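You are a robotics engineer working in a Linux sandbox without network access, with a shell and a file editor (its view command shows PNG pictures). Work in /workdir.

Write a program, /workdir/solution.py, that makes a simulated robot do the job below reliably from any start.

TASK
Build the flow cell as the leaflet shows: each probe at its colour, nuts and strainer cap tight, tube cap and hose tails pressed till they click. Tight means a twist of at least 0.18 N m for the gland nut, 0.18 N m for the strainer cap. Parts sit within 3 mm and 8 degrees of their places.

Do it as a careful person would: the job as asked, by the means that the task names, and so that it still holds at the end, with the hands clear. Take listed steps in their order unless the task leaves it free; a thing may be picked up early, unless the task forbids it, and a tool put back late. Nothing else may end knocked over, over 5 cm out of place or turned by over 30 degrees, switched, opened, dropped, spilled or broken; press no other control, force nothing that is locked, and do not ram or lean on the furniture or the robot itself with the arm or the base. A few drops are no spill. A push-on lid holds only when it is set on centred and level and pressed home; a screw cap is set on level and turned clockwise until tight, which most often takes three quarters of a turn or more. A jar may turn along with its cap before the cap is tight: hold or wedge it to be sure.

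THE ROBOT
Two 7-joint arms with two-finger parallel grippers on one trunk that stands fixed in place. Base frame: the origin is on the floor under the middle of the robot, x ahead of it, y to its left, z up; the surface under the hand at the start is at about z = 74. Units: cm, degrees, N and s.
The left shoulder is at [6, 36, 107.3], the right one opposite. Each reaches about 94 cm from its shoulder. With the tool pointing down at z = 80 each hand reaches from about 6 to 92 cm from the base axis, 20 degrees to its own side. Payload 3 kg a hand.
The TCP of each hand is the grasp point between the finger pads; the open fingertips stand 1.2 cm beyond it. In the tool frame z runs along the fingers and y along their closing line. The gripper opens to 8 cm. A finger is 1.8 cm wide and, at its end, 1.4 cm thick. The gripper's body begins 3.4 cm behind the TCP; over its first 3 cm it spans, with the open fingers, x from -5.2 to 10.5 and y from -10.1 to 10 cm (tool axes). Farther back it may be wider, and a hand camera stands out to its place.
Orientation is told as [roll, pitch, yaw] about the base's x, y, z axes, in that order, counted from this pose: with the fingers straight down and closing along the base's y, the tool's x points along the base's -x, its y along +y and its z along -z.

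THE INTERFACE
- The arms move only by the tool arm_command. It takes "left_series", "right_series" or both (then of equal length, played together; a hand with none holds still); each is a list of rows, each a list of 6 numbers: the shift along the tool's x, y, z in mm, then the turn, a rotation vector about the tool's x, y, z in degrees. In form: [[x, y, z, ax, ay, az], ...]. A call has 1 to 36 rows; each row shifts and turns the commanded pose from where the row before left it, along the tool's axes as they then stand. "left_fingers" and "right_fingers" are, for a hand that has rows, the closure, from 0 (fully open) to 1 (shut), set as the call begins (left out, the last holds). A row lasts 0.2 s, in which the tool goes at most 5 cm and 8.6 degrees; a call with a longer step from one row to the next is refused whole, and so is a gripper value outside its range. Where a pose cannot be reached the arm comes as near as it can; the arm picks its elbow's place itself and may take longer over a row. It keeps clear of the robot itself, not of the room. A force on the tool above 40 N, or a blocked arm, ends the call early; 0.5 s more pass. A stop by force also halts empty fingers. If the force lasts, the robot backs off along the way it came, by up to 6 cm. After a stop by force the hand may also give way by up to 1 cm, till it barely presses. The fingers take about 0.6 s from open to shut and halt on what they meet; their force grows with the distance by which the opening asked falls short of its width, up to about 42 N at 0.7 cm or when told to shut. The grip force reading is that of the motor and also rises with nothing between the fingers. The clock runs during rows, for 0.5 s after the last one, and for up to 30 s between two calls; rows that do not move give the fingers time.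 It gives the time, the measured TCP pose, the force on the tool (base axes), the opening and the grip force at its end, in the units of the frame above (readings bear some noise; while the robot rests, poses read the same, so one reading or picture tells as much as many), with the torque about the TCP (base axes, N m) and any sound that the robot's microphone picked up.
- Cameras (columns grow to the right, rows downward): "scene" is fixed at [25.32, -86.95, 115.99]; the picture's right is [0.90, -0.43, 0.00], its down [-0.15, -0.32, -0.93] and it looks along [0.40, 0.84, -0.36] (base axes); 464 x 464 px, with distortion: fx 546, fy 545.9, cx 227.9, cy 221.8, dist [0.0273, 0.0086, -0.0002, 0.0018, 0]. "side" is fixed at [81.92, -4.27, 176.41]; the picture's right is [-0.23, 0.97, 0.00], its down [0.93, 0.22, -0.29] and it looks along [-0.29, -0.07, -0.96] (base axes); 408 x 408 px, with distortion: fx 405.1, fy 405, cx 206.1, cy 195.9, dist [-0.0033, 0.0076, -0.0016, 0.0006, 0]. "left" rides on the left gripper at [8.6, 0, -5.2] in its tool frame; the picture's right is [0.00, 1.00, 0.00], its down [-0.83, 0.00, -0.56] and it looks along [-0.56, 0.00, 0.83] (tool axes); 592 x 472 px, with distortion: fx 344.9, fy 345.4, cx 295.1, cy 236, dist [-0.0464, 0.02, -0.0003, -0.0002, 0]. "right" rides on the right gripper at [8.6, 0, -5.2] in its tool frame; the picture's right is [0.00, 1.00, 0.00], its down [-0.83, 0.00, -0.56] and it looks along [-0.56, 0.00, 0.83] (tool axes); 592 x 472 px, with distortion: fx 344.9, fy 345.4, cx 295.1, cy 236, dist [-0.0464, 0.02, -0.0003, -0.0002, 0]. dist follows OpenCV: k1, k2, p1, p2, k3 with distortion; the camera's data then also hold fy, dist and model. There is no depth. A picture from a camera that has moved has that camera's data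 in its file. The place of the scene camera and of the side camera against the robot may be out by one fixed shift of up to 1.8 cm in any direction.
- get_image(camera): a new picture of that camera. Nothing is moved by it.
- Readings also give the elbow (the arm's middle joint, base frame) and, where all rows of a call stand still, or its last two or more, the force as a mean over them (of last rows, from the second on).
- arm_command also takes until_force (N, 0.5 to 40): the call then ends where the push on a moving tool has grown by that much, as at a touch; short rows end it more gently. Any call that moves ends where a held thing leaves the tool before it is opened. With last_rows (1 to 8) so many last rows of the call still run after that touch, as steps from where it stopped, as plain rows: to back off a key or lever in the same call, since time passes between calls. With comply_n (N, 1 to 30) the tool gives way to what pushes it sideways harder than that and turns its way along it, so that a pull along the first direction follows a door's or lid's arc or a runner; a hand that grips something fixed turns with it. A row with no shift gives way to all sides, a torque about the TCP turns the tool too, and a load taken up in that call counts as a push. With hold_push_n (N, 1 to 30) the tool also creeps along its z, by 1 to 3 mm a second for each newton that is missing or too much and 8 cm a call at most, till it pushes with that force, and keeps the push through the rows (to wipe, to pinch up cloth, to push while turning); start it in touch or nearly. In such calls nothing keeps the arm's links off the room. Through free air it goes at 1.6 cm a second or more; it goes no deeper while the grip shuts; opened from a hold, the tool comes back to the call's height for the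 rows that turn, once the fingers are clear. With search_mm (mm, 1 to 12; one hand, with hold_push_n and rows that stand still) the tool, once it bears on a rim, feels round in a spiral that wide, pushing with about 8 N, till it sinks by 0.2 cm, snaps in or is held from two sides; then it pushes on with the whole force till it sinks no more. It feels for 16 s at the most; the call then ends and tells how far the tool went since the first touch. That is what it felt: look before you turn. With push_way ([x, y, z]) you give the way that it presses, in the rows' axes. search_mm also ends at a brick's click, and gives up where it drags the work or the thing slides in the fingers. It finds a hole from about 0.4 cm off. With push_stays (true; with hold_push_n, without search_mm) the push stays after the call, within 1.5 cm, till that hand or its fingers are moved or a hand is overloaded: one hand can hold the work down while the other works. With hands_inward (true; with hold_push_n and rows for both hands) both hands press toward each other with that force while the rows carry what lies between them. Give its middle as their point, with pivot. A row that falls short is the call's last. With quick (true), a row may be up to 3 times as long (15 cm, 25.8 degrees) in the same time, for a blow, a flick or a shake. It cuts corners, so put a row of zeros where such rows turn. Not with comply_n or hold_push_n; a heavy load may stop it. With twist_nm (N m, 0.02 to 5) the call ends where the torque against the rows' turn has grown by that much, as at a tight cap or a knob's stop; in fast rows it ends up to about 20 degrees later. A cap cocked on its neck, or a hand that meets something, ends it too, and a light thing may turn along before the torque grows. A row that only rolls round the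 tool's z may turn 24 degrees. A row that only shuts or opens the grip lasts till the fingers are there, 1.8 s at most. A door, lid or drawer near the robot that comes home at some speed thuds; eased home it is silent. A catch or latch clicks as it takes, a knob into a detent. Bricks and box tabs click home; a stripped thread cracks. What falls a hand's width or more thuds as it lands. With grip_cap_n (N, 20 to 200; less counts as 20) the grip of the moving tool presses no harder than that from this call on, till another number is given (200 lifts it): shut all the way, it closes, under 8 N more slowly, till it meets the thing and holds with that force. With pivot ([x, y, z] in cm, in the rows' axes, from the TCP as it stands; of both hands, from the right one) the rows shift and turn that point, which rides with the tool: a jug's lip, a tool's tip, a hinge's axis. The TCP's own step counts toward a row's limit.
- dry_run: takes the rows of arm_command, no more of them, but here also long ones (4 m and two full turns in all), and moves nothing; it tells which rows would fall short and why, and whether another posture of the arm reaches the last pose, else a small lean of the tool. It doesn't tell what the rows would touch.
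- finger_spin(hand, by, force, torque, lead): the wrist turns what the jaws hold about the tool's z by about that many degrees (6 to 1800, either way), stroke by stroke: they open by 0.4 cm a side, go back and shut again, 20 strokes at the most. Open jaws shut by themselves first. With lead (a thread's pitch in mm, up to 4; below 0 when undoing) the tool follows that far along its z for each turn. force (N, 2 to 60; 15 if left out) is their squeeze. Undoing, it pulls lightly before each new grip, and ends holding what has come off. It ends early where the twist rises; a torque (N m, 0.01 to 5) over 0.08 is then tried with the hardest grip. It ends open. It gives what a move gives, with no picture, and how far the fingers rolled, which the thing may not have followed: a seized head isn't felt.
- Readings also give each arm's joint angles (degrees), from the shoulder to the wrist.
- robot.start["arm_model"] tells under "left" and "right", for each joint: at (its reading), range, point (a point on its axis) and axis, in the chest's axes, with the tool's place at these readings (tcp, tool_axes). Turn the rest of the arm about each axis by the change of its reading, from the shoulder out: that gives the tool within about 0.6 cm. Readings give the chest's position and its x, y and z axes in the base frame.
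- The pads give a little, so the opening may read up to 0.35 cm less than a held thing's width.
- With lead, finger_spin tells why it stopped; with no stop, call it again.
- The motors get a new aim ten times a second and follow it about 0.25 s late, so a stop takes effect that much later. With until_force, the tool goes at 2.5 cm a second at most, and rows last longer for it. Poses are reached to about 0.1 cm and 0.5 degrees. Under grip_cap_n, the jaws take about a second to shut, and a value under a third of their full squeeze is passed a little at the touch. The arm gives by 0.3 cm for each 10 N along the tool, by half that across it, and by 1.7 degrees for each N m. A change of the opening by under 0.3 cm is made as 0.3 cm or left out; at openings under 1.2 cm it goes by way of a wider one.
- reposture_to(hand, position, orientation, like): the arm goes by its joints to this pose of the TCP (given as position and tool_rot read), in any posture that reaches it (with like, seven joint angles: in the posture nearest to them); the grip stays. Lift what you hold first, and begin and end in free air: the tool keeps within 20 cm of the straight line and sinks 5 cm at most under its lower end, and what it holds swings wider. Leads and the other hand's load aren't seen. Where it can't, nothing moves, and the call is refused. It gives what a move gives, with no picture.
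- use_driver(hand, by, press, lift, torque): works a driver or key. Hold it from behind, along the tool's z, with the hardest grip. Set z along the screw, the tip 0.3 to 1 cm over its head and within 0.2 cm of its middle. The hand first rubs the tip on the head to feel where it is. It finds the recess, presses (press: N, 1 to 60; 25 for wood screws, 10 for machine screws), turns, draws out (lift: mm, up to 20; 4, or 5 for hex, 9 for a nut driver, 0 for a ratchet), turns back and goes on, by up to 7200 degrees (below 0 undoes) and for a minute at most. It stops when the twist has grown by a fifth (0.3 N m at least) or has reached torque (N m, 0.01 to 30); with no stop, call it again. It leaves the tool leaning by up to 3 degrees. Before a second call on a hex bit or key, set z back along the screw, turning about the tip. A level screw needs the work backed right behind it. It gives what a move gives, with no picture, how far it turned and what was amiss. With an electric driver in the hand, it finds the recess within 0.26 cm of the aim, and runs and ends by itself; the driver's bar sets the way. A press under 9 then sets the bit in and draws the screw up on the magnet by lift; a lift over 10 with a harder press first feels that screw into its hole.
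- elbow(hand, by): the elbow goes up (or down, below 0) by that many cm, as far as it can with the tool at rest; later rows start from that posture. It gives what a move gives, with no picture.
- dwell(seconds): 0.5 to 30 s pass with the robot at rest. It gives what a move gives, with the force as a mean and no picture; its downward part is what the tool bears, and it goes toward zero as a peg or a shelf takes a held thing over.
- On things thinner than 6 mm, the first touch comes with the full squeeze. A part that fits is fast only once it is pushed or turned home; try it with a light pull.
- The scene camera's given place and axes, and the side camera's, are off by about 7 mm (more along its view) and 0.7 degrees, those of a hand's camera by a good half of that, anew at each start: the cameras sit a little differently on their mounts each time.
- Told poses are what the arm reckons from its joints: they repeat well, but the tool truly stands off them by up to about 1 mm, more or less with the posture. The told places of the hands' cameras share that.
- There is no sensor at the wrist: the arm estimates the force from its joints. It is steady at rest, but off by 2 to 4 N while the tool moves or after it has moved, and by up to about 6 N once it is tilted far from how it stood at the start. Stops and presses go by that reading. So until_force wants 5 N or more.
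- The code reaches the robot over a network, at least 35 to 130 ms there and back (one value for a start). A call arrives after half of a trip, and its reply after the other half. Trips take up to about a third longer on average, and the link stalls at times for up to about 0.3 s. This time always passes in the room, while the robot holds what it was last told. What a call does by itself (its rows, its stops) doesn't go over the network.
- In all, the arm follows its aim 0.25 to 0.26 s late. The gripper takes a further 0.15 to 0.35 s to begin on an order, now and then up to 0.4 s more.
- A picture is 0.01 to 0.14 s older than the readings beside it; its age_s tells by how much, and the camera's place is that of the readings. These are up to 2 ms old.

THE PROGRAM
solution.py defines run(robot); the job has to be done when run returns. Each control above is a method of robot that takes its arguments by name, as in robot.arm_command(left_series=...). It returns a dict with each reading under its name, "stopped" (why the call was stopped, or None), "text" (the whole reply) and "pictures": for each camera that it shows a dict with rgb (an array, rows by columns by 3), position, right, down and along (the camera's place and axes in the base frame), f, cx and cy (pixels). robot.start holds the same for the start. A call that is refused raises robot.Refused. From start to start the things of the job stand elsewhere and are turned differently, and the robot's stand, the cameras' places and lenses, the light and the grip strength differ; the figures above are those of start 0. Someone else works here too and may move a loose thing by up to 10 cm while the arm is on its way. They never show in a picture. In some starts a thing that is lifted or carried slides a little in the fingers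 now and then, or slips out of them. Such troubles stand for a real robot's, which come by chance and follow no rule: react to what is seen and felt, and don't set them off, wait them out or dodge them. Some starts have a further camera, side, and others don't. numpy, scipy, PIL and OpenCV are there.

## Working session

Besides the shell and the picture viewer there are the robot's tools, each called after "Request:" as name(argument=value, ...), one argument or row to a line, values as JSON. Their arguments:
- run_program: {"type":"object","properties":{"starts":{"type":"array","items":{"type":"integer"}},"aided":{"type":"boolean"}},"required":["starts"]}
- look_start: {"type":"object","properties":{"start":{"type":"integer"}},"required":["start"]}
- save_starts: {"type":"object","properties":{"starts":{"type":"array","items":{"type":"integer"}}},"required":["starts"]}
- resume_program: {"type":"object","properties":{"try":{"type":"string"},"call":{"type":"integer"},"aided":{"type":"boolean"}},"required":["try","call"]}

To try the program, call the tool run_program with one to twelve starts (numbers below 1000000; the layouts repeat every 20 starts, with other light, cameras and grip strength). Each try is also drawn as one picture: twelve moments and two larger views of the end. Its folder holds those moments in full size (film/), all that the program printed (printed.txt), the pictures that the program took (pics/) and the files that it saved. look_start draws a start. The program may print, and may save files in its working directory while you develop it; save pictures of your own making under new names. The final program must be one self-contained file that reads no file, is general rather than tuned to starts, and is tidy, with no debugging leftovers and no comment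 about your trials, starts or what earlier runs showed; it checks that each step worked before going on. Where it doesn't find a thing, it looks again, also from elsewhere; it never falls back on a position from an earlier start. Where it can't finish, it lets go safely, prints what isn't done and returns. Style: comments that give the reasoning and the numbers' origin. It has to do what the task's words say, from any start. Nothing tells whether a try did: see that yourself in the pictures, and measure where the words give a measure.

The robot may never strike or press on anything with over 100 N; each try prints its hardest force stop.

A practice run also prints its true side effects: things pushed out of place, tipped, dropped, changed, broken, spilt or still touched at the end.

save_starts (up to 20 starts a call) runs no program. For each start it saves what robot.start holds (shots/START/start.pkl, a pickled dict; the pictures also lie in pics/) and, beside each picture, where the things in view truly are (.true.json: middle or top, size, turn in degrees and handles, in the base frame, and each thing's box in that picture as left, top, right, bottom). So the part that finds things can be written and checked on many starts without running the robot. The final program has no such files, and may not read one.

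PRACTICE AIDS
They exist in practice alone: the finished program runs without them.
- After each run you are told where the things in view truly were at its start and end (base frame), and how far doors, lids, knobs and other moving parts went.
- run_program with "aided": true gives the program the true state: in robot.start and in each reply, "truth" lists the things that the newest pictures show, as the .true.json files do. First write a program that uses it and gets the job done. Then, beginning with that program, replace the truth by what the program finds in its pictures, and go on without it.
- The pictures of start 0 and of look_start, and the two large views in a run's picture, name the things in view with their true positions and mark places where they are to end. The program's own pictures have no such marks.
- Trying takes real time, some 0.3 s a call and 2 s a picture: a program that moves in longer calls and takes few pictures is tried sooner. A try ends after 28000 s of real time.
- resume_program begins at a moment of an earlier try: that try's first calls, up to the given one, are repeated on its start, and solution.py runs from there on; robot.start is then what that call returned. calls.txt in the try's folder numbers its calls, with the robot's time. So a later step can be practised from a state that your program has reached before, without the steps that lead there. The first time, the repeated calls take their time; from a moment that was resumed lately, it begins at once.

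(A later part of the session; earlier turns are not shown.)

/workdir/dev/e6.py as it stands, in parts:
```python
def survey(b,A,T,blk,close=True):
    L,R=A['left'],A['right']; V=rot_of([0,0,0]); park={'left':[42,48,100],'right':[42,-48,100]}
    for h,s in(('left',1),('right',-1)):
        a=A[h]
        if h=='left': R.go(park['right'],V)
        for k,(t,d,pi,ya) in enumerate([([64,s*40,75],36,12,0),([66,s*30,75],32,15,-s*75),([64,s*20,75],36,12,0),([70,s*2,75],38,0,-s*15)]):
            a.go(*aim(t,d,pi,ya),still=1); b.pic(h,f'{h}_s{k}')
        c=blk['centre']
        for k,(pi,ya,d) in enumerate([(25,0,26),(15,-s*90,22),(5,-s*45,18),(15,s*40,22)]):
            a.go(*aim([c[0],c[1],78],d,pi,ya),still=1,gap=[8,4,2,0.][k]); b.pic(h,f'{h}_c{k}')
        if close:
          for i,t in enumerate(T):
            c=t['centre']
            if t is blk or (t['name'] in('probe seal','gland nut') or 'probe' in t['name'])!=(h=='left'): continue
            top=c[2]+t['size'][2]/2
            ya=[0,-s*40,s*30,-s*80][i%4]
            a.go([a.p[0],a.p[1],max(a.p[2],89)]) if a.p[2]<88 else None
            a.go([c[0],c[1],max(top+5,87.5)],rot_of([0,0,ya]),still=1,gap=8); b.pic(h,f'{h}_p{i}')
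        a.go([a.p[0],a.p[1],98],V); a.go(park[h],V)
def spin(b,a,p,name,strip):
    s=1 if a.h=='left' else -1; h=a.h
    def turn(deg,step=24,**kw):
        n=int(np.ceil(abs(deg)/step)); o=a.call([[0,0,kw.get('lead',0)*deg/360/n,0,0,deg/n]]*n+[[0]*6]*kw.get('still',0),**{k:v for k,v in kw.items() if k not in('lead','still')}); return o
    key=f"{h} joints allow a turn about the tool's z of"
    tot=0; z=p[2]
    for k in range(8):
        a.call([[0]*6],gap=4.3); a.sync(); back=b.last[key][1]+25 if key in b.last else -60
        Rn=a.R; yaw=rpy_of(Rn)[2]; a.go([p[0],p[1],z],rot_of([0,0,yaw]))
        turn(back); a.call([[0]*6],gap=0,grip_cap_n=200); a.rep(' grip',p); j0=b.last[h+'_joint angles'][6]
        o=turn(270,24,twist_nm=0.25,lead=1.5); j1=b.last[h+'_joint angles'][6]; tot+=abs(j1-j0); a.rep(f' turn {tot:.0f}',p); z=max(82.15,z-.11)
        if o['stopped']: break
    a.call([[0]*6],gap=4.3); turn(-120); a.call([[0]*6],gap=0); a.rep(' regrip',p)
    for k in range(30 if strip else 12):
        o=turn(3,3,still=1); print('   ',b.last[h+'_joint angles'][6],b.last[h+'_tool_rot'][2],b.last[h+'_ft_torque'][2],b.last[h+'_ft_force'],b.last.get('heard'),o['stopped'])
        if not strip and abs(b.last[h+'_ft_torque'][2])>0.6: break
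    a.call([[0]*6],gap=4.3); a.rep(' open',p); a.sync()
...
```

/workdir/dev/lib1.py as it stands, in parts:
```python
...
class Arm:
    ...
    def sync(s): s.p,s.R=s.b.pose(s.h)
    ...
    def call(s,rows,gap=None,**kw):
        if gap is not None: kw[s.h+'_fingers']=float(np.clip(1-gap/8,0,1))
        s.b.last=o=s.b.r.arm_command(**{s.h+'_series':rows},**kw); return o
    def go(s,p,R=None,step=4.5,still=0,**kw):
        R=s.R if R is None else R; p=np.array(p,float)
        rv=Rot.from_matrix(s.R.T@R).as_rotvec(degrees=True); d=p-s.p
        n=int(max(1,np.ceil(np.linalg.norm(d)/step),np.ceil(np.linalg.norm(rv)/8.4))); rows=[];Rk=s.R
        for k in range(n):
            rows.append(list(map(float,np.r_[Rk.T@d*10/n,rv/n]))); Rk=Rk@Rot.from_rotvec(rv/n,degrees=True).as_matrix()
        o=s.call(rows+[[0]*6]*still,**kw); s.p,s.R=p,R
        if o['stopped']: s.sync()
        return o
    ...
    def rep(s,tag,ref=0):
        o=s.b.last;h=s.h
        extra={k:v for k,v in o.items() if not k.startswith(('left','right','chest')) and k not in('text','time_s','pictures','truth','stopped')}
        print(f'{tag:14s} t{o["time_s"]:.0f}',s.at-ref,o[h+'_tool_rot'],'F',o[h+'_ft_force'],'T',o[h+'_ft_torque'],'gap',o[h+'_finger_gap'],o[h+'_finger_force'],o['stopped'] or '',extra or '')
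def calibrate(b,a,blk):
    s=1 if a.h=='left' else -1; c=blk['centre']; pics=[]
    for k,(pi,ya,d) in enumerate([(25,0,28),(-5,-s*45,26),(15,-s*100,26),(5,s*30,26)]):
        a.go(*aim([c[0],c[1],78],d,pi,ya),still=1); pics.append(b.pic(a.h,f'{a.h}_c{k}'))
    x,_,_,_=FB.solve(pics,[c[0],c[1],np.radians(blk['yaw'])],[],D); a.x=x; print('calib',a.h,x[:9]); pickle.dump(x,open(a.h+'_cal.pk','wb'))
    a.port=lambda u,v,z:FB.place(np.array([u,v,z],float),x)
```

View /workdir/v/m.png

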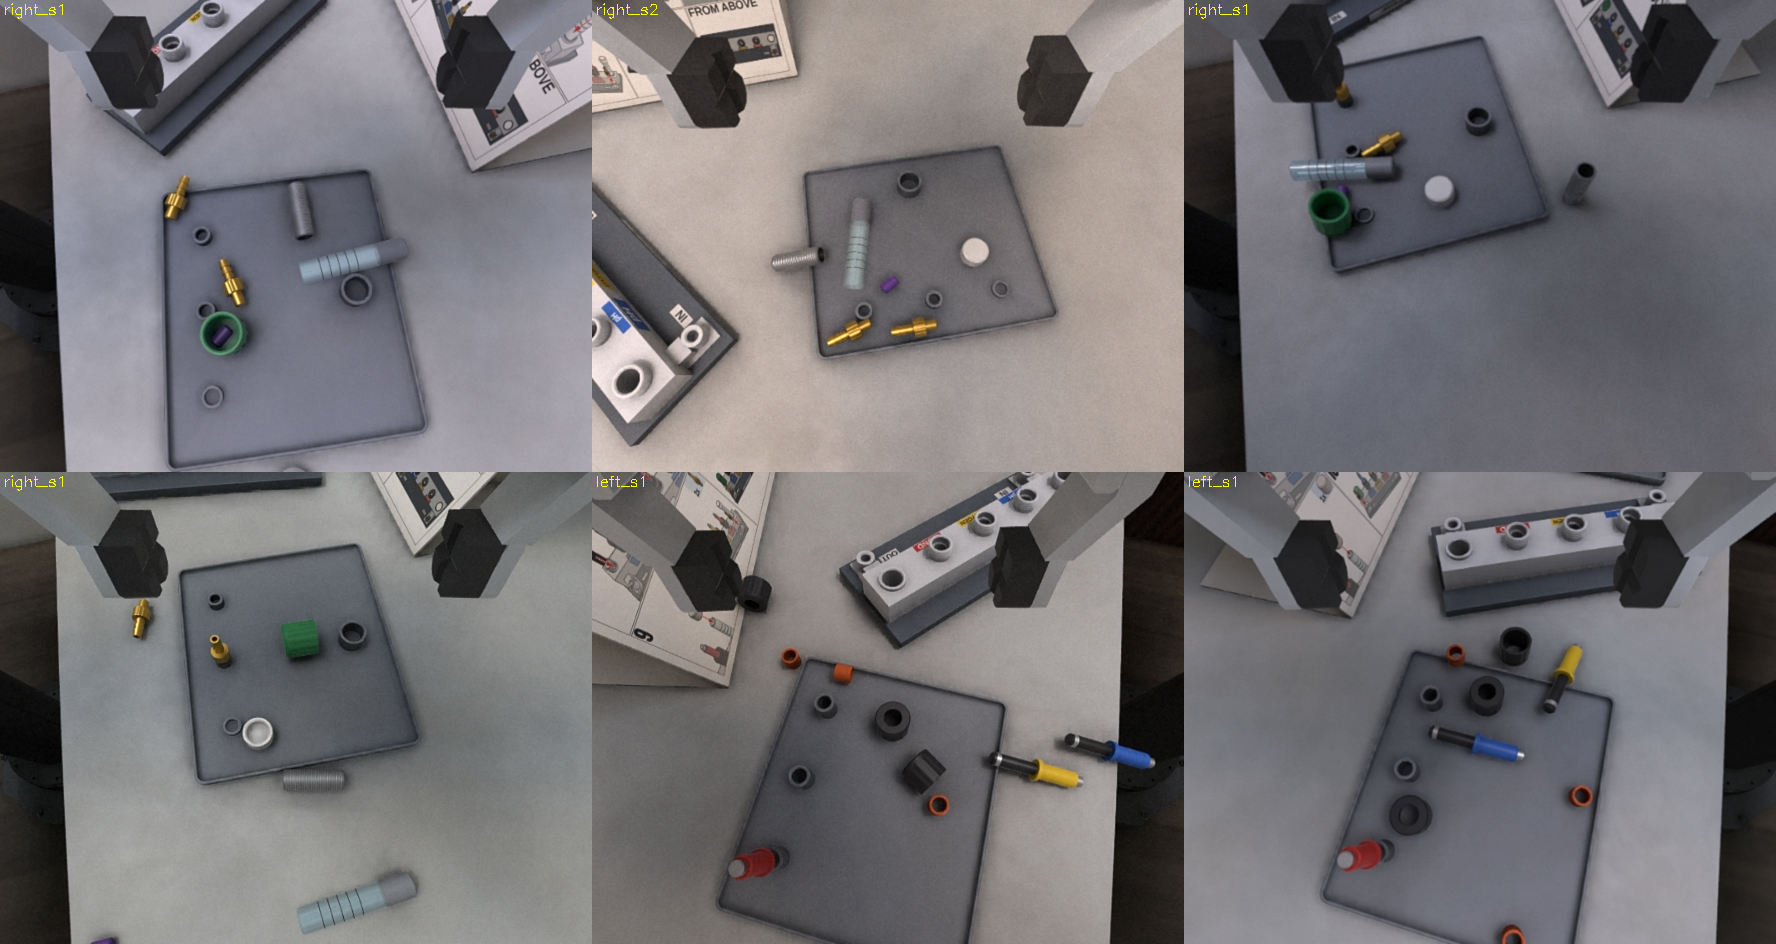

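```bash
cd /workdir; python3 - <<'E'
s=open('dev/lib1.py').read()
s=s.replace("if o['stopped']: s.sync()","if o['stopped'] or 'out of reach' in o['text']: s.sync()")
s=s.replace("[(25,0,28),(-5,-s*45,26),(15,-s*100,26),(5,s*30,26)]","[(10,0,26),(-5,-s*45,26),(10,-s*100,24),(5,s*30,24)]")
open('dev/lib1.py','w').write(s)
s=open('dev/e6.py').read()
s=s.replace("[(25,0,26),(15,-s*90,22),(5,-s*45,18),(15,s*40,22)]","[(10,0,26),(10,-s*90,24),(5,-s*45,20),(10,s*35,22)]")
s=s.replace("twist_nm=0.25,lead=1.5","twist_nm=0.5,lead=1.5")
s=s.replace("    a.call([[0]*6],gap=4.3); turn(-120)","    a.call([[0]*6]*5); a.rep(' held',p); a.call([[0]*6]*5,gap=4.3); a.rep(' freed',p); turn(-150)")
s=s.replace("o=turn(3,3,still=1); print('   ',b.last[h+'_joint angles'][6],b.last[h+'_tool_rot'][2],b.last[h+'_ft_torque'][2],b.last[h+'_ft_force'],b.last.get('heard'),o['stopped'])","o=turn(5,5,still=3); print(b.last[h+'_ft_torque'][2],b.last.get('heard') or '',o['stopped'] or '',end=' ')")
s=s.replace("park={'left':[42,48,100],'right':[42,-48,100]}","park={'left':[52,50,100],'right':[52,-50,100]}")
s=s.replace("""extra or ''""","")
open('dev/e6.py','w').write(s)
s=open('dev/lib1.py').read()
s=s.replace("o['stopped'] or '',extra or '')","(o['stopped'] or '')[:70],o.get('heard') or '')")
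open('dev/lib1.py','w').write(s)
E
cat dev/lib0.py dev/lib1.py dev/e6.py > solution.py
```

```text
(no output)
```

Request:
run_program(
  starts=[41,44,20,21,22,23,24,25,26,27,28,29],
  aided=true,
)

```text
start 41: the program ran to its end; ended at 179 s after 109 calls; force stops 0; side effects: none; picture: runs/008_start41/film.png
truly, at the start (base frame, cm): flow cell block middle [65.9, 3.2, 76.9], turned 79.0 degrees; probe seal middle [49.2, 45.9, 74.8], turned 51.0 degrees; acidity probe middle [69.0, 33.1, 78.9], turned -87.0 degrees; probe seal middle [53.3, 37.7, 75.3], turned -150.0 degrees; oxygen probe middle [69.4, 26.1, 78.9], turned -87.0 degrees; probe seal middle [56.2, 25.4, 75.3], turned -87.0 degrees; conductivity probe middle [68.6, 40.1, 78.9], turned -87.0 degrees; strainer screen middle [72.1, -31.5, 77.2], turned 103.0 degrees; sight tube middle [70.5, -26.6, 79.3], turned -86.0 degrees; meter float middle [62.4, -35.7, 75.4], turned -177.0 degrees; gland nut middle [59.0, 41.5, 75.8], turned 98.0 degrees; gland nut middle [62.4, 32.7, 75.8], turned -87.0 degrees; gland nut middle [61.0, 25.0, 75.8], turned 78.0 degrees; strainer cap middle [60.7, -19.5, 76.1], turned 167.0 degrees; tube cap middle [60.1, -27.5, 75.2], turned -174.0 degrees; hose tail middle [55.3, -16.8, 75.5], turned -133.0 degrees
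truly, at the end (base frame, cm): flow cell block middle [65.9, 3.2, 76.9], turned 79.0 degrees; probe seal middle [49.2, 45.9, 74.8], turned 51.0 degrees; acidity probe middle [69.0, 33.1, 78.9], turned -87.0 degrees; probe seal middle [66.1, 9.3, 79.9], turned -157.0 degrees; oxygen probe middle [69.4, 26.1, 78.9], turned -87.0 degrees; probe seal middle [56.2, 25.4, 75.3], turned -87.0 degrees; conductivity probe middle [66.1, 9.3, 80.9], turned -55.0 degrees; strainer screen middle [72.1, -31.5, 77.2], turned 103.0 degrees; sight tube middle [70.5, -26.6, 79.3], turned -86.0 degrees; meter float middle [62.4, -35.7, 75.4], turned -177.0 degrees; gland nut middle [66.0, 9.3, 80.2], turned 67.0 degrees; gland nut middle [62.4, 32.7, 75.8], turned -87.0 degrees; gland nut middle [61.0, 25.1, 75.8], turned 77.0 degrees; strainer cap middle [60.7, -19.5, 76.1], turned 167.0 degrees; tube cap middle [60.1, -27.5, 75.2], turned -174.0 degrees; hose tail middle [55.3, -16.8, 75.5], turned -133.0 degrees
     t59 [-0.05  0.07 -4.24] [-0.1, -0.1, 0.0] F [-0.6, -0.2, 1.5] T [-0.03, -0.04, 0.03] gap 1.5 37.7 stopped in row 33 (left hand): the force on the tool changed by as muc 
  truth [('probe seal', [66.1, 9.3, 79.9], 0), ('conductivity probe', [66.1, 9.3, 80.9], 0)]
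   resync [-0.03  0.14  0.02]
grip nut       t67 [ 0.04 -0.02  0.03] [-0.1, -0.2, 0.0] F [0.4, 0.8, 1.1] T [-0.15, 0.1, 0.07] gap 3.08 38.0  
  down         t81 [-0.04 -0.02 -5.76] [0.1, 0.0, 0.1] F [0.9, 1.1, 0.7] T [-0.21, -0.03, 0.07] gap 3.08 38.0 stopped in row 33 (left hand): the force on the tool changed by as muc 
 grip          t86 [-0.04 -0.06  0.04] [0.1, -0.4, 95.2] F [-2.6, -2.1, 0.0] T [-0.1, 0.19, -0.08] gap 3.09 38.2  
 turn 242      t89 [ 0.01  0.   -0.05] [-0.2, 0.2, -174.8] F [-0.4, -0.6, 4.0] T [-0.11, 0.17, -0.13] gap 3.09 37.7  
 grip          t96 [-0.04 -0.07 -0.1 ] [0.1, 0.2, 99.9] F [0.1, 0.2, 0.6] T [-0.12, -0.08, -0.15] gap 3.11 38.0  
 turn 482      t101 [-0.    0.03 -0.21] [0.0, 0.1, -170.1] F [2.1, 3.7, -0.2] T [-0.12, 0.13, 0.0] gap 3.11 38.0  
 grip          t108 [-0.03 -0.05 -0.2 ] [0.3, 0.0, 95.1] F [-3.0, 0.8, 0.1] T [-0.17, 0.04, 0.02] gap 3.09 38.6  
 turn 723      t111 [-0.03  0.   -0.33] [0.0, 0.0, -174.9] F [-1.5, 0.9, 0.7] T [-0.51, -0.26, -0.17] gap 3.09 38.7  
 grip          t117 [-0.04 -0.04 -0.3 ] [0.4, -0.3, 100.1] F [-3.9, -0.7, 0.3] T [0.09, -0.09, -0.06] gap 3.11 37.5  
 turn 964      t121 [-0.05  0.   -0.39] [-0.2, -0.4, -170.2] F [-2.1, -1.1, 0.1] T [-0.06, -0.05, 0.06] gap 3.09 38.2  
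 grip          t127 [-0.05  0.03 -0.27] [-0.2, 0.1, 94.9] F [-0.2, 1.5, -0.3] T [-0.43, 0.06, -0.03] gap 3.08 38.0  
 turn 991      t128 [-0.07 -0.01 -0.27] [-0.2, -0.1, 63.5] F [0.6, 0.2, -0.6] T [-0.31, 0.39, 0.09] gap 3.04 38.3 stopped in row 3 (left hand): the torque grew by the amount asked; the 
 held          t130 [-0.07 -0.01 -0.28] [-0.2, 0.0, 63.5] F [0.4, -1.0, -0.6] T [-0.39, 0.0, 0.02] gap 3.03 38.2  
 freed         t132 [-0.03  0.05 -0.26] [-0.2, 0.0, 63.5] F [0.2, 0.8, 0.1] T [-0.41, 0.12, -0.07] gap 4.33 0.1  
 regrip        t136 [-0.06  0.02 -0.28] [-0.1, 0.5, 133.0] F [-0.8, 0.2, 0.8] T [0.16, -0.14, -0.22] gap 3.08 37.9  
-0.05   0.38   0.2   0.4   0.12   0.26   0.06   -0.13   0.3   0.25   0.24   0.12   0.14   0.06   0.25   0.39   0.57   0.41   0.25   0.01   0.07   0.11   0.14   0.28   0.09   0.01   -0.04   0.03   0.34   0.04    open          t178 [-0.04  0.01 -0.3 ] [0.0, -0.5, -17.1] F [-0.5, 0.4, 0.2] T [-0.24, -0.07, -0.29] gap 4.28 0.1

start 44: the program ran to its end; ended at 122 s after 70 calls; force stops 0; side effects: none; picture: runs/008_start44/film.png
truly, at the start (base frame, cm): flow cell block middle [66.2, -5.9, 76.9], turned -89.0 degrees; probe seal middle [54.7, 10.1, 74.8], turned 148.0 degrees; acidity probe middle [73.1, 23.0, 78.9], turned -90.0 degrees; probe seal middle [75.0, 8.3, 74.8], turned 172.0 degrees; oxygen probe middle [73.1, 16.0, 78.9], turned -90.0 degrees; probe seal middle [74.0, 26.3, 75.3], turned -172.0 degrees; conductivity probe middle [73.1, 30.0, 78.9], turned -90.0 degrees; strainer screen middle [60.5, -47.0, 77.2], turned -140.0 degrees; sight tube middle [70.8, -38.7, 79.3], turned -95.0 degrees; meter float middle [57.6, -32.3, 75.4], turned -163.0 degrees; gland nut middle [66.5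, 30.0, 75.8], turned -90.0 degrees; gland nut middle [66.5, 23.0, 75.8], turned -90.0 degrees; gland nut middle [65.2, 13.2, 75.8], turned -113.0 degrees; strainer cap middle [62.3, -31.3, 76.1], turned -176.0 degrees; tube cap middle [66.0, -38.9, 75.2], turned -82.0 degrees; hose tail middle [56.7, -23.8, 74.9], turned 176.0 degrees
truly, at the end (base frame, cm): flow cell block middle [66.1, -5.9, 76.9], turned -89.0 degrees; probe seal middle [54.7, 10.1, 74.8], turned 148.0 degrees; acidity probe middle [73.1, 23.0, 78.9], turned -90.0 degrees; probe seal middle [75.0, 8.3, 74.8], turned 172.0 degrees; oxygen probe middle [73.1, 16.0, 78.9], turned -90.0 degrees; probe seal middle [74.0, 26.3, 75.3], turned -172.0 degrees; conductivity probe middle [73.1, 30.0, 78.9], turned -90.0 degrees; strainer screen middle [66.9, 6.1, 78.5], turned -137.0 degrees; sight tube middle [70.8, -38.7, 79.3], turned -95.0 degrees; meter float middle [57.6, -32.3, 75.4], turned -163.0 degrees; gland nut middle [66.5, 30.0, 75.8], turned -90.0 degrees; gland nut middle [66.5, 23.0, 75.8], turned -90.0 degrees; gland nut middle [65.2, 13.2, 75.8], turned -113.0 degrees; strainer cap middle [66.9, 6.1, 80.0], turned 168.0 degrees; tube cap middle [66.0, -38.9, 75.2], turned -82.0 degrees; hose tail middle [56.7, -23.8, 74.9], turned 176.0 degrees
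-0.    0.01 -0.01]
   resync [-0.14 -0.03 -0.02]
grip screen    t23 [ 0.05 -0.02  0.  ] [0.0, 0.1, -0.3] F [-0.1, -1.5, -0.6] T [0.03, -0.05, 0.1] gap 1.73 19.4  
  down         t37 [ 0.17 -0.02 -3.78] [0.0, -0.1, -0.2] F [-0.3, 0.0, 0.1] T [-0.07, 0.0, 0.19] gap 1.73 19.3 stopped in row 30 (right hand): the force on the tool changed by as mu 
   resync [-0.13  0.08 -0.01]
  truth [('strainer screen', [66.9, 6.1, 78.5], 0)]
   resync [ 0.16 -0.04  0.07]
grip cap       t46 [ 0.01 -0.02 -0.02] [-0.1, -0.1, -0.1] F [0.5, -0.6, -0.7] T [-0.01, 0.11, 0.15] gap 3.31 32.3  
  down         t58 [-0.01 -0.08 -2.23] [0.0, -0.1, 0.3] F [0.9, -1.0, -1.4] T [0.03, -0.13, 0.19] gap 3.31 31.6 stopped in row 21 (right hand): the force on the tool changed by as mu 
 grip          t65 [ 0.06 -0.08 -0.02] [0.2, 0.1, -114.9] F [3.9, 1.2, -0.7] T [-0.12, -0.19, 0.03] gap 3.31 32.5  
 turn 251      t68 [ 0.03 -0.06 -0.08] [0.1, 0.0, -24.8] F [0.8, -2.0, -0.3] T [0.1, -0.05, -0.02] gap 3.31 31.7  
 grip          t74 [ 0.07 -0.05 -0.17] [0.2, -0.2, -119.9] F [2.8, -3.4, -0.2] T [0.03, -0.03, 0.15] gap 3.31 32.3  
 turn 502      t78 [ 0.   -0.04 -0.26] [0.1, -0.3, -30.4] F [2.6, -4.6, 0.3] T [0.08, 0.07, 0.09] gap 3.31 32.4  
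 grip          t84 [ 0.03 -0.06 -0.09] [-0.2, 0.3, -114.8] F [2.1, -1.0, -0.4] T [-0.07, -0.06, 0.16] gap 3.31 31.5  
 turn 753      t87 [ 0.01 -0.03 -0.19] [0.1, 0.0, -24.8] F [2.1, -2.2, 0.4] T [0.07, 0.02, 0.07] gap 3.31 32.3  
 grip          t94 [ 0.07 -0.02 -0.13] [0.1, 0.0, -119.9] F [1.2, -1.2, 0.2] T [-0.01, 0.17, 0.07] gap 3.31 31.2  
 turn 1003     t97 [-0.03 -0.04 -0.21] [0.1, 0.0, -29.9] F [1.1, -1.3, -0.3] T [0.19, 0.04, -0.03] gap 3.31 31.4  
 grip          t104 [ 0.05 -0.01 -0.11] [0.1, 0.0, -114.7] F [0.3, -1.5, 0.3] T [0.09, 0.12, 0.1] gap 3.28 32.3  
 turn 1026     t105 [ 0.04 -0.06 -0.12] [0.0, -0.5, -139.4] F [-2.1, -3.0, -0.3] T [-0.21, -0.07, 0.16] gap 3.28 32.2 stopped in row 3 (right hand): the torque grew by the amount asked; th 
 held          t106 [ 0.04 -0.06 -0.12] [0.0, -0.5, -139.3] F [-2.8, -3.6, 0.6] T [-0.13, 0.08, 0.04] gap 3.28 31.7  
 freed         t108 [ 0.12 -0.01 -0.12] [0.0, -0.5, -138.8] F [0.4, -0.6, -0.8] T [-0.08, -0.14, 0.02] gap 4.28 0.1  
 regrip        t112 [ 0.03 -0.03 -0.13] [-0.4, -0.2, -88.2] F [-2.8, -0.2, 0.1] T [-0.17, -0.11, -0.09] gap 3.31 31.9  
0.03   0.34   0.26   0.19   0.22   0.69    open          t121 [ 0.07 -0.03 -0.13] [-0.2, 0.0, -118.0] F [1.4, -0.4, -1.1] T [-0.07, 0.07, 0.16] gap 4.28 0.0

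start 20: the program ran to its end; ended at 100 s after 76 calls; force stops 0; side effects: none; picture: runs/008_start20/film.png
truly, at the start (base frame, cm): flow cell block middle [61.1, -15.4, 76.9], turned -176.0 degrees; probe seal middle [73.4, 14.3, 74.8], turned -16.0 degrees; acidity probe middle [68.1, 23.0, 78.9], turned -90.0 degrees; probe seal middle [73.3, 20.2, 74.8], turned -6.0 degrees; oxygen probe middle [68.1, 16.0, 78.9], turned -90.0 degrees; probe seal middle [50.1, 14.3, 74.8], turned -169.0 degrees; conductivity probe middle [68.1, 30.0, 78.9], turned -90.0 degrees; strainer screen middle [56.8, -46.7, 77.2], turned -89.0 degrees; sight tube middle [70.0, -39.7, 79.3], turned -100.0 degrees; meter float middle [62.7, -41.8, 75.4], turned 70.0 degrees; gland nut middle [53.4, 24.8, 75.8], turned -176.0 degrees; gland nut middle [61.5, 23.0, 75.8], turned -90.0 degrees; gland nut middle [61.5, 16.0, 75.8], turned -90.0 degrees; strainer cap middle [64.4, -34.1, 76.1], turned -100.0 degrees; tube cap middle [66.7, -47.7, 75.2], turned 179.0 degrees; hose tail middle [57.5, -27.5, 75.4], turned -160.0 degrees
truly, at the end (base frame, cm): flow cell block middle [61.1, -15.4, 76.9], turned -176.0 degrees; probe seal middle [73.4, 14.3, 74.8], turned -16.0 degrees; acidity probe middle [68.1, 23.0, 78.9], turned -90.0 degrees; probe seal middle [73.3, 20.2, 74.8], turned -6.0 degrees; oxygen probe middle [68.1, 16.0, 78.9], turned -90.0 degrees; probe seal middle [50.1, 14.3, 74.8], turned -169.0 degrees; conductivity probe middle [68.1, 30.0, 78.9], turned -90.0 degrees; strainer screen middle [56.8, -46.7, 77.2], turned -89.0 degrees; sight tube middle [70.0, -39.7, 79.3], turned -100.0 degrees; meter float middle [62.7, -41.8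, 75.4], turned 70.0 degrees; gland nut middle [53.4, 24.8, 75.8], turned -176.0 degrees; gland nut middle [61.5, 23.0, 75.8], turned -90.0 degrees; gland nut middle [61.5, 16.0, 75.8], turned -90.0 degrees; strainer cap middle [64.4, -34.1, 76.1], turned -100.0 degrees; tube cap middle [66.7, -47.7, 75.2], turned 179.0 degrees; hose tail middle [57.5, -27.5, 75.4], turned -160.0 degrees

start 21: the program ran to its end; ended at 95 s after 76 calls; force stops 0; side effects: none; picture: runs/008_start21/film.png
truly, at the start (base frame, cm): flow cell block middle [65.9, 3.2, 76.9], turned 79.0 degrees; probe seal middle [49.2, 45.9, 74.8], turned 51.0 degrees; acidity probe middle [69.0, 33.1, 78.9], turned -87.0 degrees; probe seal middle [53.3, 37.7, 75.3], turned -150.0 degrees; oxygen probe middle [69.4, 26.1, 78.9], turned -87.0 degrees; probe seal middle [56.2, 25.4, 75.3], turned -87.0 degrees; conductivity probe middle [68.6, 40.1, 78.9], turned -87.0 degrees; strainer screen middle [72.1, -31.5, 77.2], turned 103.0 degrees; sight tube middle [70.5, -26.6, 79.3], turned -86.0 degrees; meter float middle [62.4, -35.7, 75.4], turned -177.0 degrees; gland nut middle [59.0, 41.5, 75.8], turned 98.0 degrees; gland nut middle [62.4, 32.7, 75.8], turned -87.0 degrees; gland nut middle [61.0, 25.0, 75.8], turned 78.0 degrees; strainer cap middle [60.7, -19.5, 76.1], turned 167.0 degrees; tube cap middle [60.1, -27.5, 75.2], turned -174.0 degrees; hose tail middle [55.3, -16.8, 75.5], turned -133.0 degrees
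truly, at the end (base frame, cm): flow cell block middle [65.9, 3.2, 76.9], turned 79.0 degrees; probe seal middle [49.2, 45.9, 74.8], turned 51.0 degrees; acidity probe middle [69.0, 33.1, 78.9], turned -87.0 degrees; probe seal middle [53.3, 37.7, 75.3], turned -150.0 degrees; oxygen probe middle [69.4, 26.1, 78.9], turned -87.0 degrees; probe seal middle [56.2, 25.4, 75.3], turned -87.0 degrees; conductivity probe middle [68.6, 40.1, 78.9], turned -87.0 degrees; strainer screen middle [72.1, -31.5, 77.2], turned 103.0 degrees; sight tube middle [70.5, -26.6, 79.3], turned -86.0 degrees; meter float middle [62.4, -35.7, 75.4], turned -177.0 degrees; gland nut middle [59.0, 41.5, 75.8], turned 98.0 degrees; gland nut middle [62.4, 32.7, 75.8], turned -87.0 degrees; gland nut middle [61.0, 25.0, 75.8], turned 78.0 degrees; strainer cap middle [60.7, -19.5, 76.1], turned 167.0 degrees; tube cap middle [60.1, -27.5, 75.2], turned -174.0 degrees; hose tail middle [55.3, -16.8, 75.5], turned -133.0 degrees

start 22: the program ran to its end; ended at 93 s after 76 calls; force stops 0; side effects: none; picture: runs/008_start22/film.png
truly, at the start (base frame, cm): flow cell block middle [57.7, -5.5, 76.9], turned 171.0 degrees; probe seal middle [56.4, 19.1, 75.3], turned -65.0 degrees; acidity probe middle [67.2, 22.0, 78.9], turned -89.0 degrees; probe seal middle [56.4, 36.4, 74.8], turned 155.0 degrees; oxygen probe middle [67.3, 15.0, 78.9], turned -89.0 degrees; probe seal middle [51.3, 19.0, 75.3], turned 88.0 degrees; conductivity probe middle [67.1, 29.0, 78.9], turned -89.0 degrees; strainer screen middle [68.9, -35.1, 77.2], turned 12.0 degrees; sight tube middle [68.4, -39.2, 79.3], turned -86.0 degrees; meter float middle [57.3, -38.7, 75.4], turned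 -111.0 degrees; gland nut middle [61.7, 31.5, 75.8], turned -73.0 degrees; gland nut middle [60.6, 21.9, 75.8], turned -89.0 degrees; gland nut middle [61.9, 16.8, 75.8], turned -18.0 degrees; strainer cap middle [60.0, -33.1, 76.1], turned -50.0 degrees; tube cap middle [60.5, -44.7, 75.2], turned -163.0 degrees; hose tail middle [55.0, -24.5, 74.9], turned -85.0 degrees
truly, at the end (base frame, cm): flow cell block middle [57.7, -5.5, 76.9], turned 171.0 degrees; probe seal middle [56.4, 19.1, 75.3], turned -65.0 degrees; acidity probe middle [67.2, 22.0, 78.9], turned -89.0 degrees; probe seal middle [56.4, 36.4, 74.8], turned 155.0 degrees; oxygen probe middle [67.3, 15.0, 78.9], turned -89.0 degrees; probe seal middle [51.3, 19.0, 75.3], turned 88.0 degrees; conductivity probe middle [67.1, 29.0, 78.9], turned -89.0 degrees; strainer screen middle [68.9, -35.1, 77.2], turned 12.0 degrees; sight tube middle [68.4, -39.2, 79.3], turned -86.0 degrees; meter float middle [57.3, -38.7, 75.4], turned -111.0 degrees; gland nut middle [61.7, 31.5, 75.8], turned -73.0 degrees; gland nut middle [60.6, 21.9, 75.8], turned -89.0 degrees; gland nut middle [61.9, 16.8, 75.8], turned -18.0 degrees; strainer cap middle [60.0, -33.1, 76.1], turned -50.0 degrees; tube cap middle [60.5, -44.7, 75.2], turned -163.0 degrees; hose tail middle [55.0, -24.5, 74.9], turned -85.0 degrees

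start 23: the program ran to its end; ended at 94 s after 76 calls; force stops 0; side effects: none; picture: runs/008_start23/film.png
truly, at the start (base frame, cm): flow cell block middle [70.0, -6.0, 76.9], turned -89.0 degrees; probe seal middle [68.7, 22.4, 75.3], turned -117.0 degrees; acidity probe middle [73.1, 23.0, 78.9], turned -90.0 degrees; probe seal middle [57.4, 36.2, 74.8], turned 26.0 degrees; oxygen probe middle [73.1, 16.0, 78.9], turned -90.0 degrees; probe seal middle [72.8, 36.4, 74.8], turned 141.0 degrees; conductivity probe middle [73.1, 30.0, 78.9], turned -90.0 degrees; strainer screen middle [74.7, -43.6, 77.2], turned -13.0 degrees; sight tube middle [75.0, -36.6, 79.3], turned -88.0 degrees; meter float middle [65.3, -30.9, 75.4], turned 23.0 degrees; gland nut middle [67.9, 31.4, 75.8], turned 73.0 degrees; gland nut middle [62.3, 25.2, 75.8], turned -18.0 degrees; gland nut middle [67.2, 14.5, 75.8], turned 144.0 degrees; strainer cap middle [71.7, -30.5, 76.1], turned 145.0 degrees; tube cap middle [68.6, -40.3, 75.2], turned -88.0 degrees; hose tail middle [61.4, -27.1, 75.4], turned 177.0 degrees
truly, at the end (base frame, cm): flow cell block middle [70.0, -6.0, 76.9], turned -89.0 degrees; probe seal middle [68.7, 22.4, 75.3], turned -117.0 degrees; acidity probe middle [73.1, 23.0, 78.9], turned -90.0 degrees; probe seal middle [57.4, 36.2, 74.8], turned 26.0 degrees; oxygen probe middle [73.1, 16.0, 78.9], turned -90.0 degrees; probe seal middle [72.8, 36.4, 74.8], turned 141.0 degrees; conductivity probe middle [73.1, 30.0, 78.9], turned -90.0 degrees; strainer screen middle [74.7, -43.6, 77.2], turned -13.0 degrees; sight tube middle [75.0, -36.6, 79.3], turned -88.0 degrees; meter float middle [65.3, -30.9, 75.4], turned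 23.0 degrees; gland nut middle [67.9, 31.4, 75.8], turned 73.0 degrees; gland nut middle [62.3, 25.2, 75.8], turned -18.0 degrees; gland nut middle [67.2, 14.5, 75.8], turned 144.0 degrees; strainer cap middle [71.7, -30.5, 76.1], turned 145.0 degrees; tube cap middle [68.6, -40.3, 75.2], turned -88.0 degrees; hose tail middle [61.4, -27.1, 75.4], turned 177.0 degrees

start 24: the program ran to its end; ended at 101 s after 76 calls; force stops 0; side effects: none; picture: runs/008_start24/film.png
truly, at the start (base frame, cm): flow cell block middle [66.2, -6.0, 76.9], turned -89.0 degrees; probe seal middle [54.7, 10.1, 74.8], turned 148.0 degrees; acidity probe middle [73.1, 23.0, 78.9], turned -90.0 degrees; probe seal middle [75.0, 8.3, 74.8], turned 171.0 degrees; oxygen probe middle [73.1, 16.0, 78.9], turned -90.0 degrees; probe seal middle [74.0, 26.3, 75.3], turned -172.0 degrees; conductivity probe middle [73.1, 30.0, 78.9], turned -90.0 degrees; strainer screen middle [60.4, -47.0, 77.2], turned -140.0 degrees; sight tube middle [70.8, -38.7, 79.3], turned -95.0 degrees; meter float middle [57.6, -32.3, 75.4], turned -163.0 degrees; gland nut middle [66.5, 30.0, 75.8], turned -90.0 degrees; gland nut middle [66.5, 23.0, 75.8], turned -90.0 degrees; gland nut middle [65.2, 13.2, 75.8], turned -113.0 degrees; strainer cap middle [62.3, -31.3, 76.1], turned -177.0 degrees; tube cap middle [66.0, -39.0, 75.2], turned -82.0 degrees; hose tail middle [56.7, -23.9, 74.9], turned 176.0 degrees
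truly, at the end (base frame, cm): flow cell block middle [66.2, -6.0, 76.9], turned -89.0 degrees; probe seal middle [54.7, 10.1, 74.8], turned 148.0 degrees; acidity probe middle [73.1, 23.0, 78.9], turned -90.0 degrees; probe seal middle [75.0, 8.3, 74.8], turned 171.0 degrees; oxygen probe middle [73.1, 16.0, 78.9], turned -90.0 degrees; probe seal middle [74.0, 26.3, 75.3], turned -172.0 degrees; conductivity probe middle [73.1, 30.0, 78.9], turned -90.0 degrees; strainer screen middle [60.4, -47.0, 77.2], turned -140.0 degrees; sight tube middle [70.8, -38.7, 79.3], turned -95.0 degrees; meter float middle [57.6, -32.3, 75.4], turned -163.0 degrees; gland nut middle [66.5, 30.0, 75.8], turned -90.0 degrees; gland nut middle [66.5, 23.0, 75.8], turned -90.0 degrees; gland nut middle [65.2, 13.2, 75.8], turned -113.0 degrees; strainer cap middle [62.3, -31.3, 76.1], turned -177.0 degrees; tube cap middle [66.0, -39.0, 75.2], turned -82.0 degrees; hose tail middle [56.7, -23.9, 74.9], turned 176.0 degrees

start 25: the program ran to its end; ended at 98 s after 76 calls; force stops 0; side effects: none; picture: runs/008_start25/film.png
truly, at the start (base frame, cm): flow cell block middle [57.0, -4.6, 76.9], turned 32.0 degrees; probe seal middle [50.0, 24.2, 74.8], turned 25.0 degrees; acidity probe middle [68.1, 28.0, 78.9], turned -90.0 degrees; probe seal middle [73.2, 27.7, 74.8], turned 40.0 degrees; oxygen probe middle [68.1, 21.0, 78.9], turned -90.0 degrees; probe seal middle [73.2, 15.9, 74.8], turned -91.0 degrees; conductivity probe middle [68.1, 35.0, 78.9], turned -90.0 degrees; strainer screen middle [66.5, -40.5, 77.2], turned -137.0 degrees; sight tube middle [65.6, -32.3, 79.3], turned -88.0 degrees; meter float middle [60.6, -43.4, 75.4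], turned 179.0 degrees; gland nut middle [53.6, 43.3, 75.3], turned -46.0 degrees; gland nut middle [61.5, 30.0, 75.8], turned -172.0 degrees; gland nut middle [63.6, 21.3, 75.8], turned 134.0 degrees; strainer cap middle [59.8, -24.7, 76.1], turned -129.0 degrees; tube cap middle [59.1, -36.0, 75.2], turned -88.0 degrees; hose tail middle [52.0, -22.8, 75.4], turned -57.0 degrees
truly, at the end (base frame, cm): flow cell block middle [57.0, -4.6, 76.9], turned 32.0 degrees; probe seal middle [50.0, 24.2, 74.8], turned 25.0 degrees; acidity probe middle [68.1, 28.0, 78.9], turned -90.0 degrees; probe seal middle [73.2, 27.7, 74.8], turned 40.0 degrees; oxygen probe middle [68.1, 21.0, 78.9], turned -90.0 degrees; probe seal middle [73.2, 15.9, 74.8], turned -91.0 degrees; conductivity probe middle [68.1, 35.0, 78.9], turned -90.0 degrees; strainer screen middle [66.5, -40.5, 77.2], turned -137.0 degrees; sight tube middle [65.6, -32.3, 79.3], turned -88.0 degrees; meter float middle [60.6, -43.4, 75.4], turned 179.0 degrees; gland nut middle [53.6, 43.3, 75.3], turned -46.0 degrees; gland nut middle [61.5, 30.0, 75.8], turned -172.0 degrees; gland nut middle [63.6, 21.3, 75.8], turned 134.0 degrees; strainer cap middle [59.8, -24.7, 76.1], turned -129.0 degrees; tube cap middle [59.1, -36.0, 75.2], turned -88.0 degrees; hose tail middle [52.0, -22.8, 75.4], turned -57.0 degrees

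start 26: the program ran to its end; ended at 95 s after 76 calls; force stops 0; side effects: none; picture: runs/008_start26/film.png
truly, at the start (base frame, cm): flow cell block middle [70.4, 3.0, 76.9], turned -90.0 degrees; probe seal middle [61.7, 23.7, 75.3], turned 124.0 degrees; acidity probe middle [73.1, 33.0, 78.9], turned -90.0 degrees; probe seal middle [59.5, 46.4, 74.8], turned 20.0 degrees; oxygen probe middle [73.1, 26.0, 78.9], turned -90.0 degrees; probe seal middle [61.9, 19.5, 74.8], turned -88.0 degrees; conductivity probe middle [73.1, 40.0, 78.9], turned -90.0 degrees; strainer screen middle [57.4, -16.4, 77.2], turned -46.0 degrees; sight tube middle [73.1, -27.0, 79.3], turned -90.0 degrees; meter float middle [73.2, -33.2, 75.4], turned 161.0 degrees; gland nut middle [66.5, 40.0, 75.8], turned -90.0 degrees; gland nut middle [68.8, 33.0, 75.8], turned -94.0 degrees; gland nut middle [66.5, 26.0, 75.8], turned -90.0 degrees; strainer cap middle [70.7, -20.4, 76.1], turned -105.0 degrees; tube cap middle [65.9, -27.0, 75.2], turned 84.0 degrees; hose tail middle [59.9, -20.0, 76.7], turned -90.0 degrees
truly, at the end (base frame, cm): flow cell block middle [70.4, 3.0, 76.9], turned -90.0 degrees; probe seal middle [61.7, 23.7, 75.3], turned 124.0 degrees; acidity probe middle [73.1, 33.0, 78.9], turned -90.0 degrees; probe seal middle [59.5, 46.4, 74.8], turned 20.0 degrees; oxygen probe middle [73.1, 26.0, 78.9], turned -90.0 degrees; probe seal middle [61.9, 19.5, 74.8], turned -88.0 degrees; conductivity probe middle [73.1, 40.0, 78.9], turned -90.0 degrees; strainer screen middle [57.4, -16.4, 77.2], turned -46.0 degrees; sight tube middle [73.1, -27.0, 79.3], turned -90.0 degrees; meter float middle [73.2, -33.2, 75.4], turned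 161.0 degrees; gland nut middle [66.5, 40.0, 75.8], turned -90.0 degrees; gland nut middle [68.8, 33.0, 75.8], turned -94.0 degrees; gland nut middle [66.5, 26.0, 75.8], turned -90.0 degrees; strainer cap middle [70.7, -20.4, 76.1], turned -105.0 degrees; tube cap middle [65.9, -27.0, 75.2], turned 84.0 degrees; hose tail middle [59.9, -20.0, 76.7], turned -90.0 degrees

start 27: the program ran to its end; ended at 100 s after 76 calls; force stops 0; side effects: none; picture: runs/008_start27/film.png
truly, at the start (base frame, cm): flow cell block middle [59.9, 6.8, 76.9], turned 170.0 degrees; probe seal middle [50.1, 25.6, 75.3], turned 158.0 degrees; acidity probe middle [66.3, 32.4, 78.9], turned -94.0 degrees; probe seal middle [73.3, 39.0, 74.8], turned 41.0 degrees; oxygen probe middle [65.8, 25.4, 78.9], turned -94.0 degrees; probe seal middle [55.6, 34.7, 75.3], turned -36.0 degrees; conductivity probe middle [66.9, 39.4, 78.9], turned -94.0 degrees; strainer screen middle [54.0, -26.4, 77.2], turned 103.0 degrees; sight tube middle [69.8, -24.0, 79.3], turned -94.0 degrees; meter float middle [63.8, -14.0, 75.4], turned -168.0 degrees; gland nut middle [60.3, 39.9, 75.8], turned -94.0 degrees; gland nut middle [59.7, 32.9, 75.8], turned -94.0 degrees; gland nut middle [60.7, 24.6, 75.8], turned 12.0 degrees; strainer cap middle [68.3, -18.7, 76.1], turned -52.0 degrees; tube cap middle [60.8, -26.4, 75.2], turned 179.0 degrees; hose tail middle [49.0, -16.0, 74.9], turned 164.0 degrees
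truly, at the end (base frame, cm): flow cell block middle [59.9, 6.8, 76.9], turned 170.0 degrees; probe seal middle [50.1, 25.6, 75.3], turned 158.0 degrees; acidity probe middle [66.3, 32.4, 78.9], turned -94.0 degrees; probe seal middle [73.3, 39.0, 74.8], turned 41.0 degrees; oxygen probe middle [65.8, 25.4, 78.9], turned -94.0 degrees; probe seal middle [55.6, 34.7, 75.3], turned -36.0 degrees; conductivity probe middle [66.9, 39.4, 78.9], turned -94.0 degrees; strainer screen middle [54.0, -26.4, 77.2], turned 103.0 degrees; sight tube middle [69.8, -24.0, 79.3], turned -94.0 degrees; meter float middle [63.8, -14.0, 75.4], turned -168.0 degrees; gland nut middle [60.3, 39.9, 75.8], turned -94.0 degrees; gland nut middle [59.7, 32.9, 75.8], turned -94.0 degrees; gland nut middle [60.7, 24.6, 75.8], turned 12.0 degrees; strainer cap middle [68.3, -18.7, 76.1], turned -52.0 degrees; tube cap middle [60.8, -26.4, 75.2], turned 179.0 degrees; hose tail middle [49.0, -16.0, 74.9], turned 164.0 degrees

start 28: the program ran to its end; ended at 98 s after 76 calls; force stops 0; side effects: none; picture: runs/008_start28/film.png
truly, at the start (base frame, cm): flow cell block middle [59.5, -4.6, 76.9], turned -143.0 degrees; probe seal middle [56.7, 28.1, 75.3], turned 74.0 degrees; acidity probe middle [67.5, 22.7, 78.9], turned -93.0 degrees; probe seal middle [51.8, 27.3, 75.3], turned 137.0 degrees; oxygen probe middle [67.2, 15.7, 78.9], turned -93.0 degrees; probe seal middle [56.2, 31.8, 75.3], turned 40.0 degrees; conductivity probe middle [67.9, 29.7, 78.9], turned -93.0 degrees; strainer screen middle [69.1, -32.8, 77.2], turned 81.0 degrees; sight tube middle [66.3, -36.7, 79.3], turned -97.0 degrees; meter float middle [51.0, -31.5, 75.4], turned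 -74.0 degrees; gland nut middle [61.3, 30.1, 75.8], turned -93.0 degrees; gland nut middle [60.9, 23.1, 75.8], turned -93.0 degrees; gland nut middle [59.3, 13.1, 75.8], turned 25.0 degrees; strainer cap middle [60.9, -29.0, 76.1], turned -17.0 degrees; tube cap middle [57.6, -40.2, 75.2], turned -131.0 degrees; hose tail middle [52.5, -23.8, 75.5], turned -45.0 degrees
truly, at the end (base frame, cm): flow cell block middle [59.5, -4.6, 76.9], turned -143.0 degrees; probe seal middle [56.7, 28.1, 75.3], turned 74.0 degrees; acidity probe middle [67.5, 22.7, 78.9], turned -93.0 degrees; probe seal middle [51.8, 27.3, 75.3], turned 137.0 degrees; oxygen probe middle [67.2, 15.7, 78.9], turned -93.0 degrees; probe seal middle [56.2, 31.8, 75.3], turned 40.0 degrees; conductivity probe middle [67.9, 29.7, 78.9], turned -93.0 degrees; strainer screen middle [69.1, -32.8, 77.2], turned 81.0 degrees; sight tube middle [66.3, -36.7, 79.3], turned -97.0 degrees; meter float middle [51.0, -31.5, 75.4], turned -74.0 degrees; gland nut middle [61.3, 30.1, 75.8], turned -93.0 degrees; gland nut middle [60.9, 23.1, 75.8], turned -93.0 degrees; gland nut middle [59.3, 13.1, 75.8], turned 25.0 degrees; strainer cap middle [60.9, -29.0, 76.1], turned -17.0 degrees; tube cap middle [57.6, -40.2, 75.2], turned -131.0 degrees; hose tail middle [52.5, -23.8, 75.5], turned -45.0 degrees

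start 29: the program ran to its end; ended at 93 s after 76 calls; force stops 0; side effects: none; picture: runs/008_start29/film.png
truly, at the start (base frame, cm): flow cell block middle [58.0, 7.6, 76.9], turned 50.0 degrees; probe seal middle [61.7, 25.0, 74.8], turned -96.0 degrees; acidity probe middle [68.1, 38.0, 78.9], turned -90.0 degrees; probe seal middle [73.4, 26.7, 74.8], turned 72.0 degrees; oxygen probe middle [68.1, 31.0, 78.9], turned -90.0 degrees; probe seal middle [55.8, 37.3, 75.3], turned 146.0 degrees; conductivity probe middle [68.1, 45.0, 78.9], turned -90.0 degrees; strainer screen middle [61.4, -16.5, 77.2], turned 28.0 degrees; sight tube middle [70.0, -24.5, 79.3], turned -81.0 degrees; meter float middle [64.8, -26.4, 75.4], turned 178.0 degrees; gland nut middle [63.8, 43.1, 75.8], turned 86.0 degrees; gland nut middle [63.6, 36.0, 75.8], turned -155.0 degrees; gland nut middle [61.5, 31.0, 75.8], turned -90.0 degrees; strainer cap middle [60.4, -21.2, 76.1], turned -161.0 degrees; tube cap middle [65.1, -30.8, 75.2], turned 40.0 degrees; hose tail middle [53.7, -18.4, 75.4], turned 26.0 degrees
truly, at the end (base frame, cm): flow cell block middle [58.0, 7.6, 76.9], turned 50.0 degrees; probe seal middle [61.7, 25.0, 74.8], turned -96.0 degrees; acidity probe middle [68.1, 38.0, 78.9], turned -90.0 degrees; probe seal middle [73.4, 26.7, 74.8], turned 72.0 degrees; oxygen probe middle [68.1, 31.0, 78.9], turned -90.0 degrees; probe seal middle [55.8, 37.3, 75.3], turned 146.0 degrees; conductivity probe middle [68.1, 45.0, 78.9], turned -90.0 degrees; strainer screen middle [61.4, -16.5, 77.2], turned 28.0 degrees; sight tube middle [70.0, -24.5, 79.3], turned -81.0 degrees; meter float middle [64.8, -26.4, 75.4], turned 178.0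 degrees; gland nut middle [63.8, 43.1, 75.8], turned 86.0 degrees; gland nut middle [63.6, 36.0, 75.8], turned -155.0 degrees; gland nut middle [61.5, 31.0, 75.8], turned -90.0 degrees; strainer cap middle [60.4, -21.2, 76.1], turned -161.0 degrees; tube cap middle [65.1, -30.8, 75.2], turned 40.0 degrees; hose tail middle [53.7, -18.4, 75.4], turned 26.0 degrees
```

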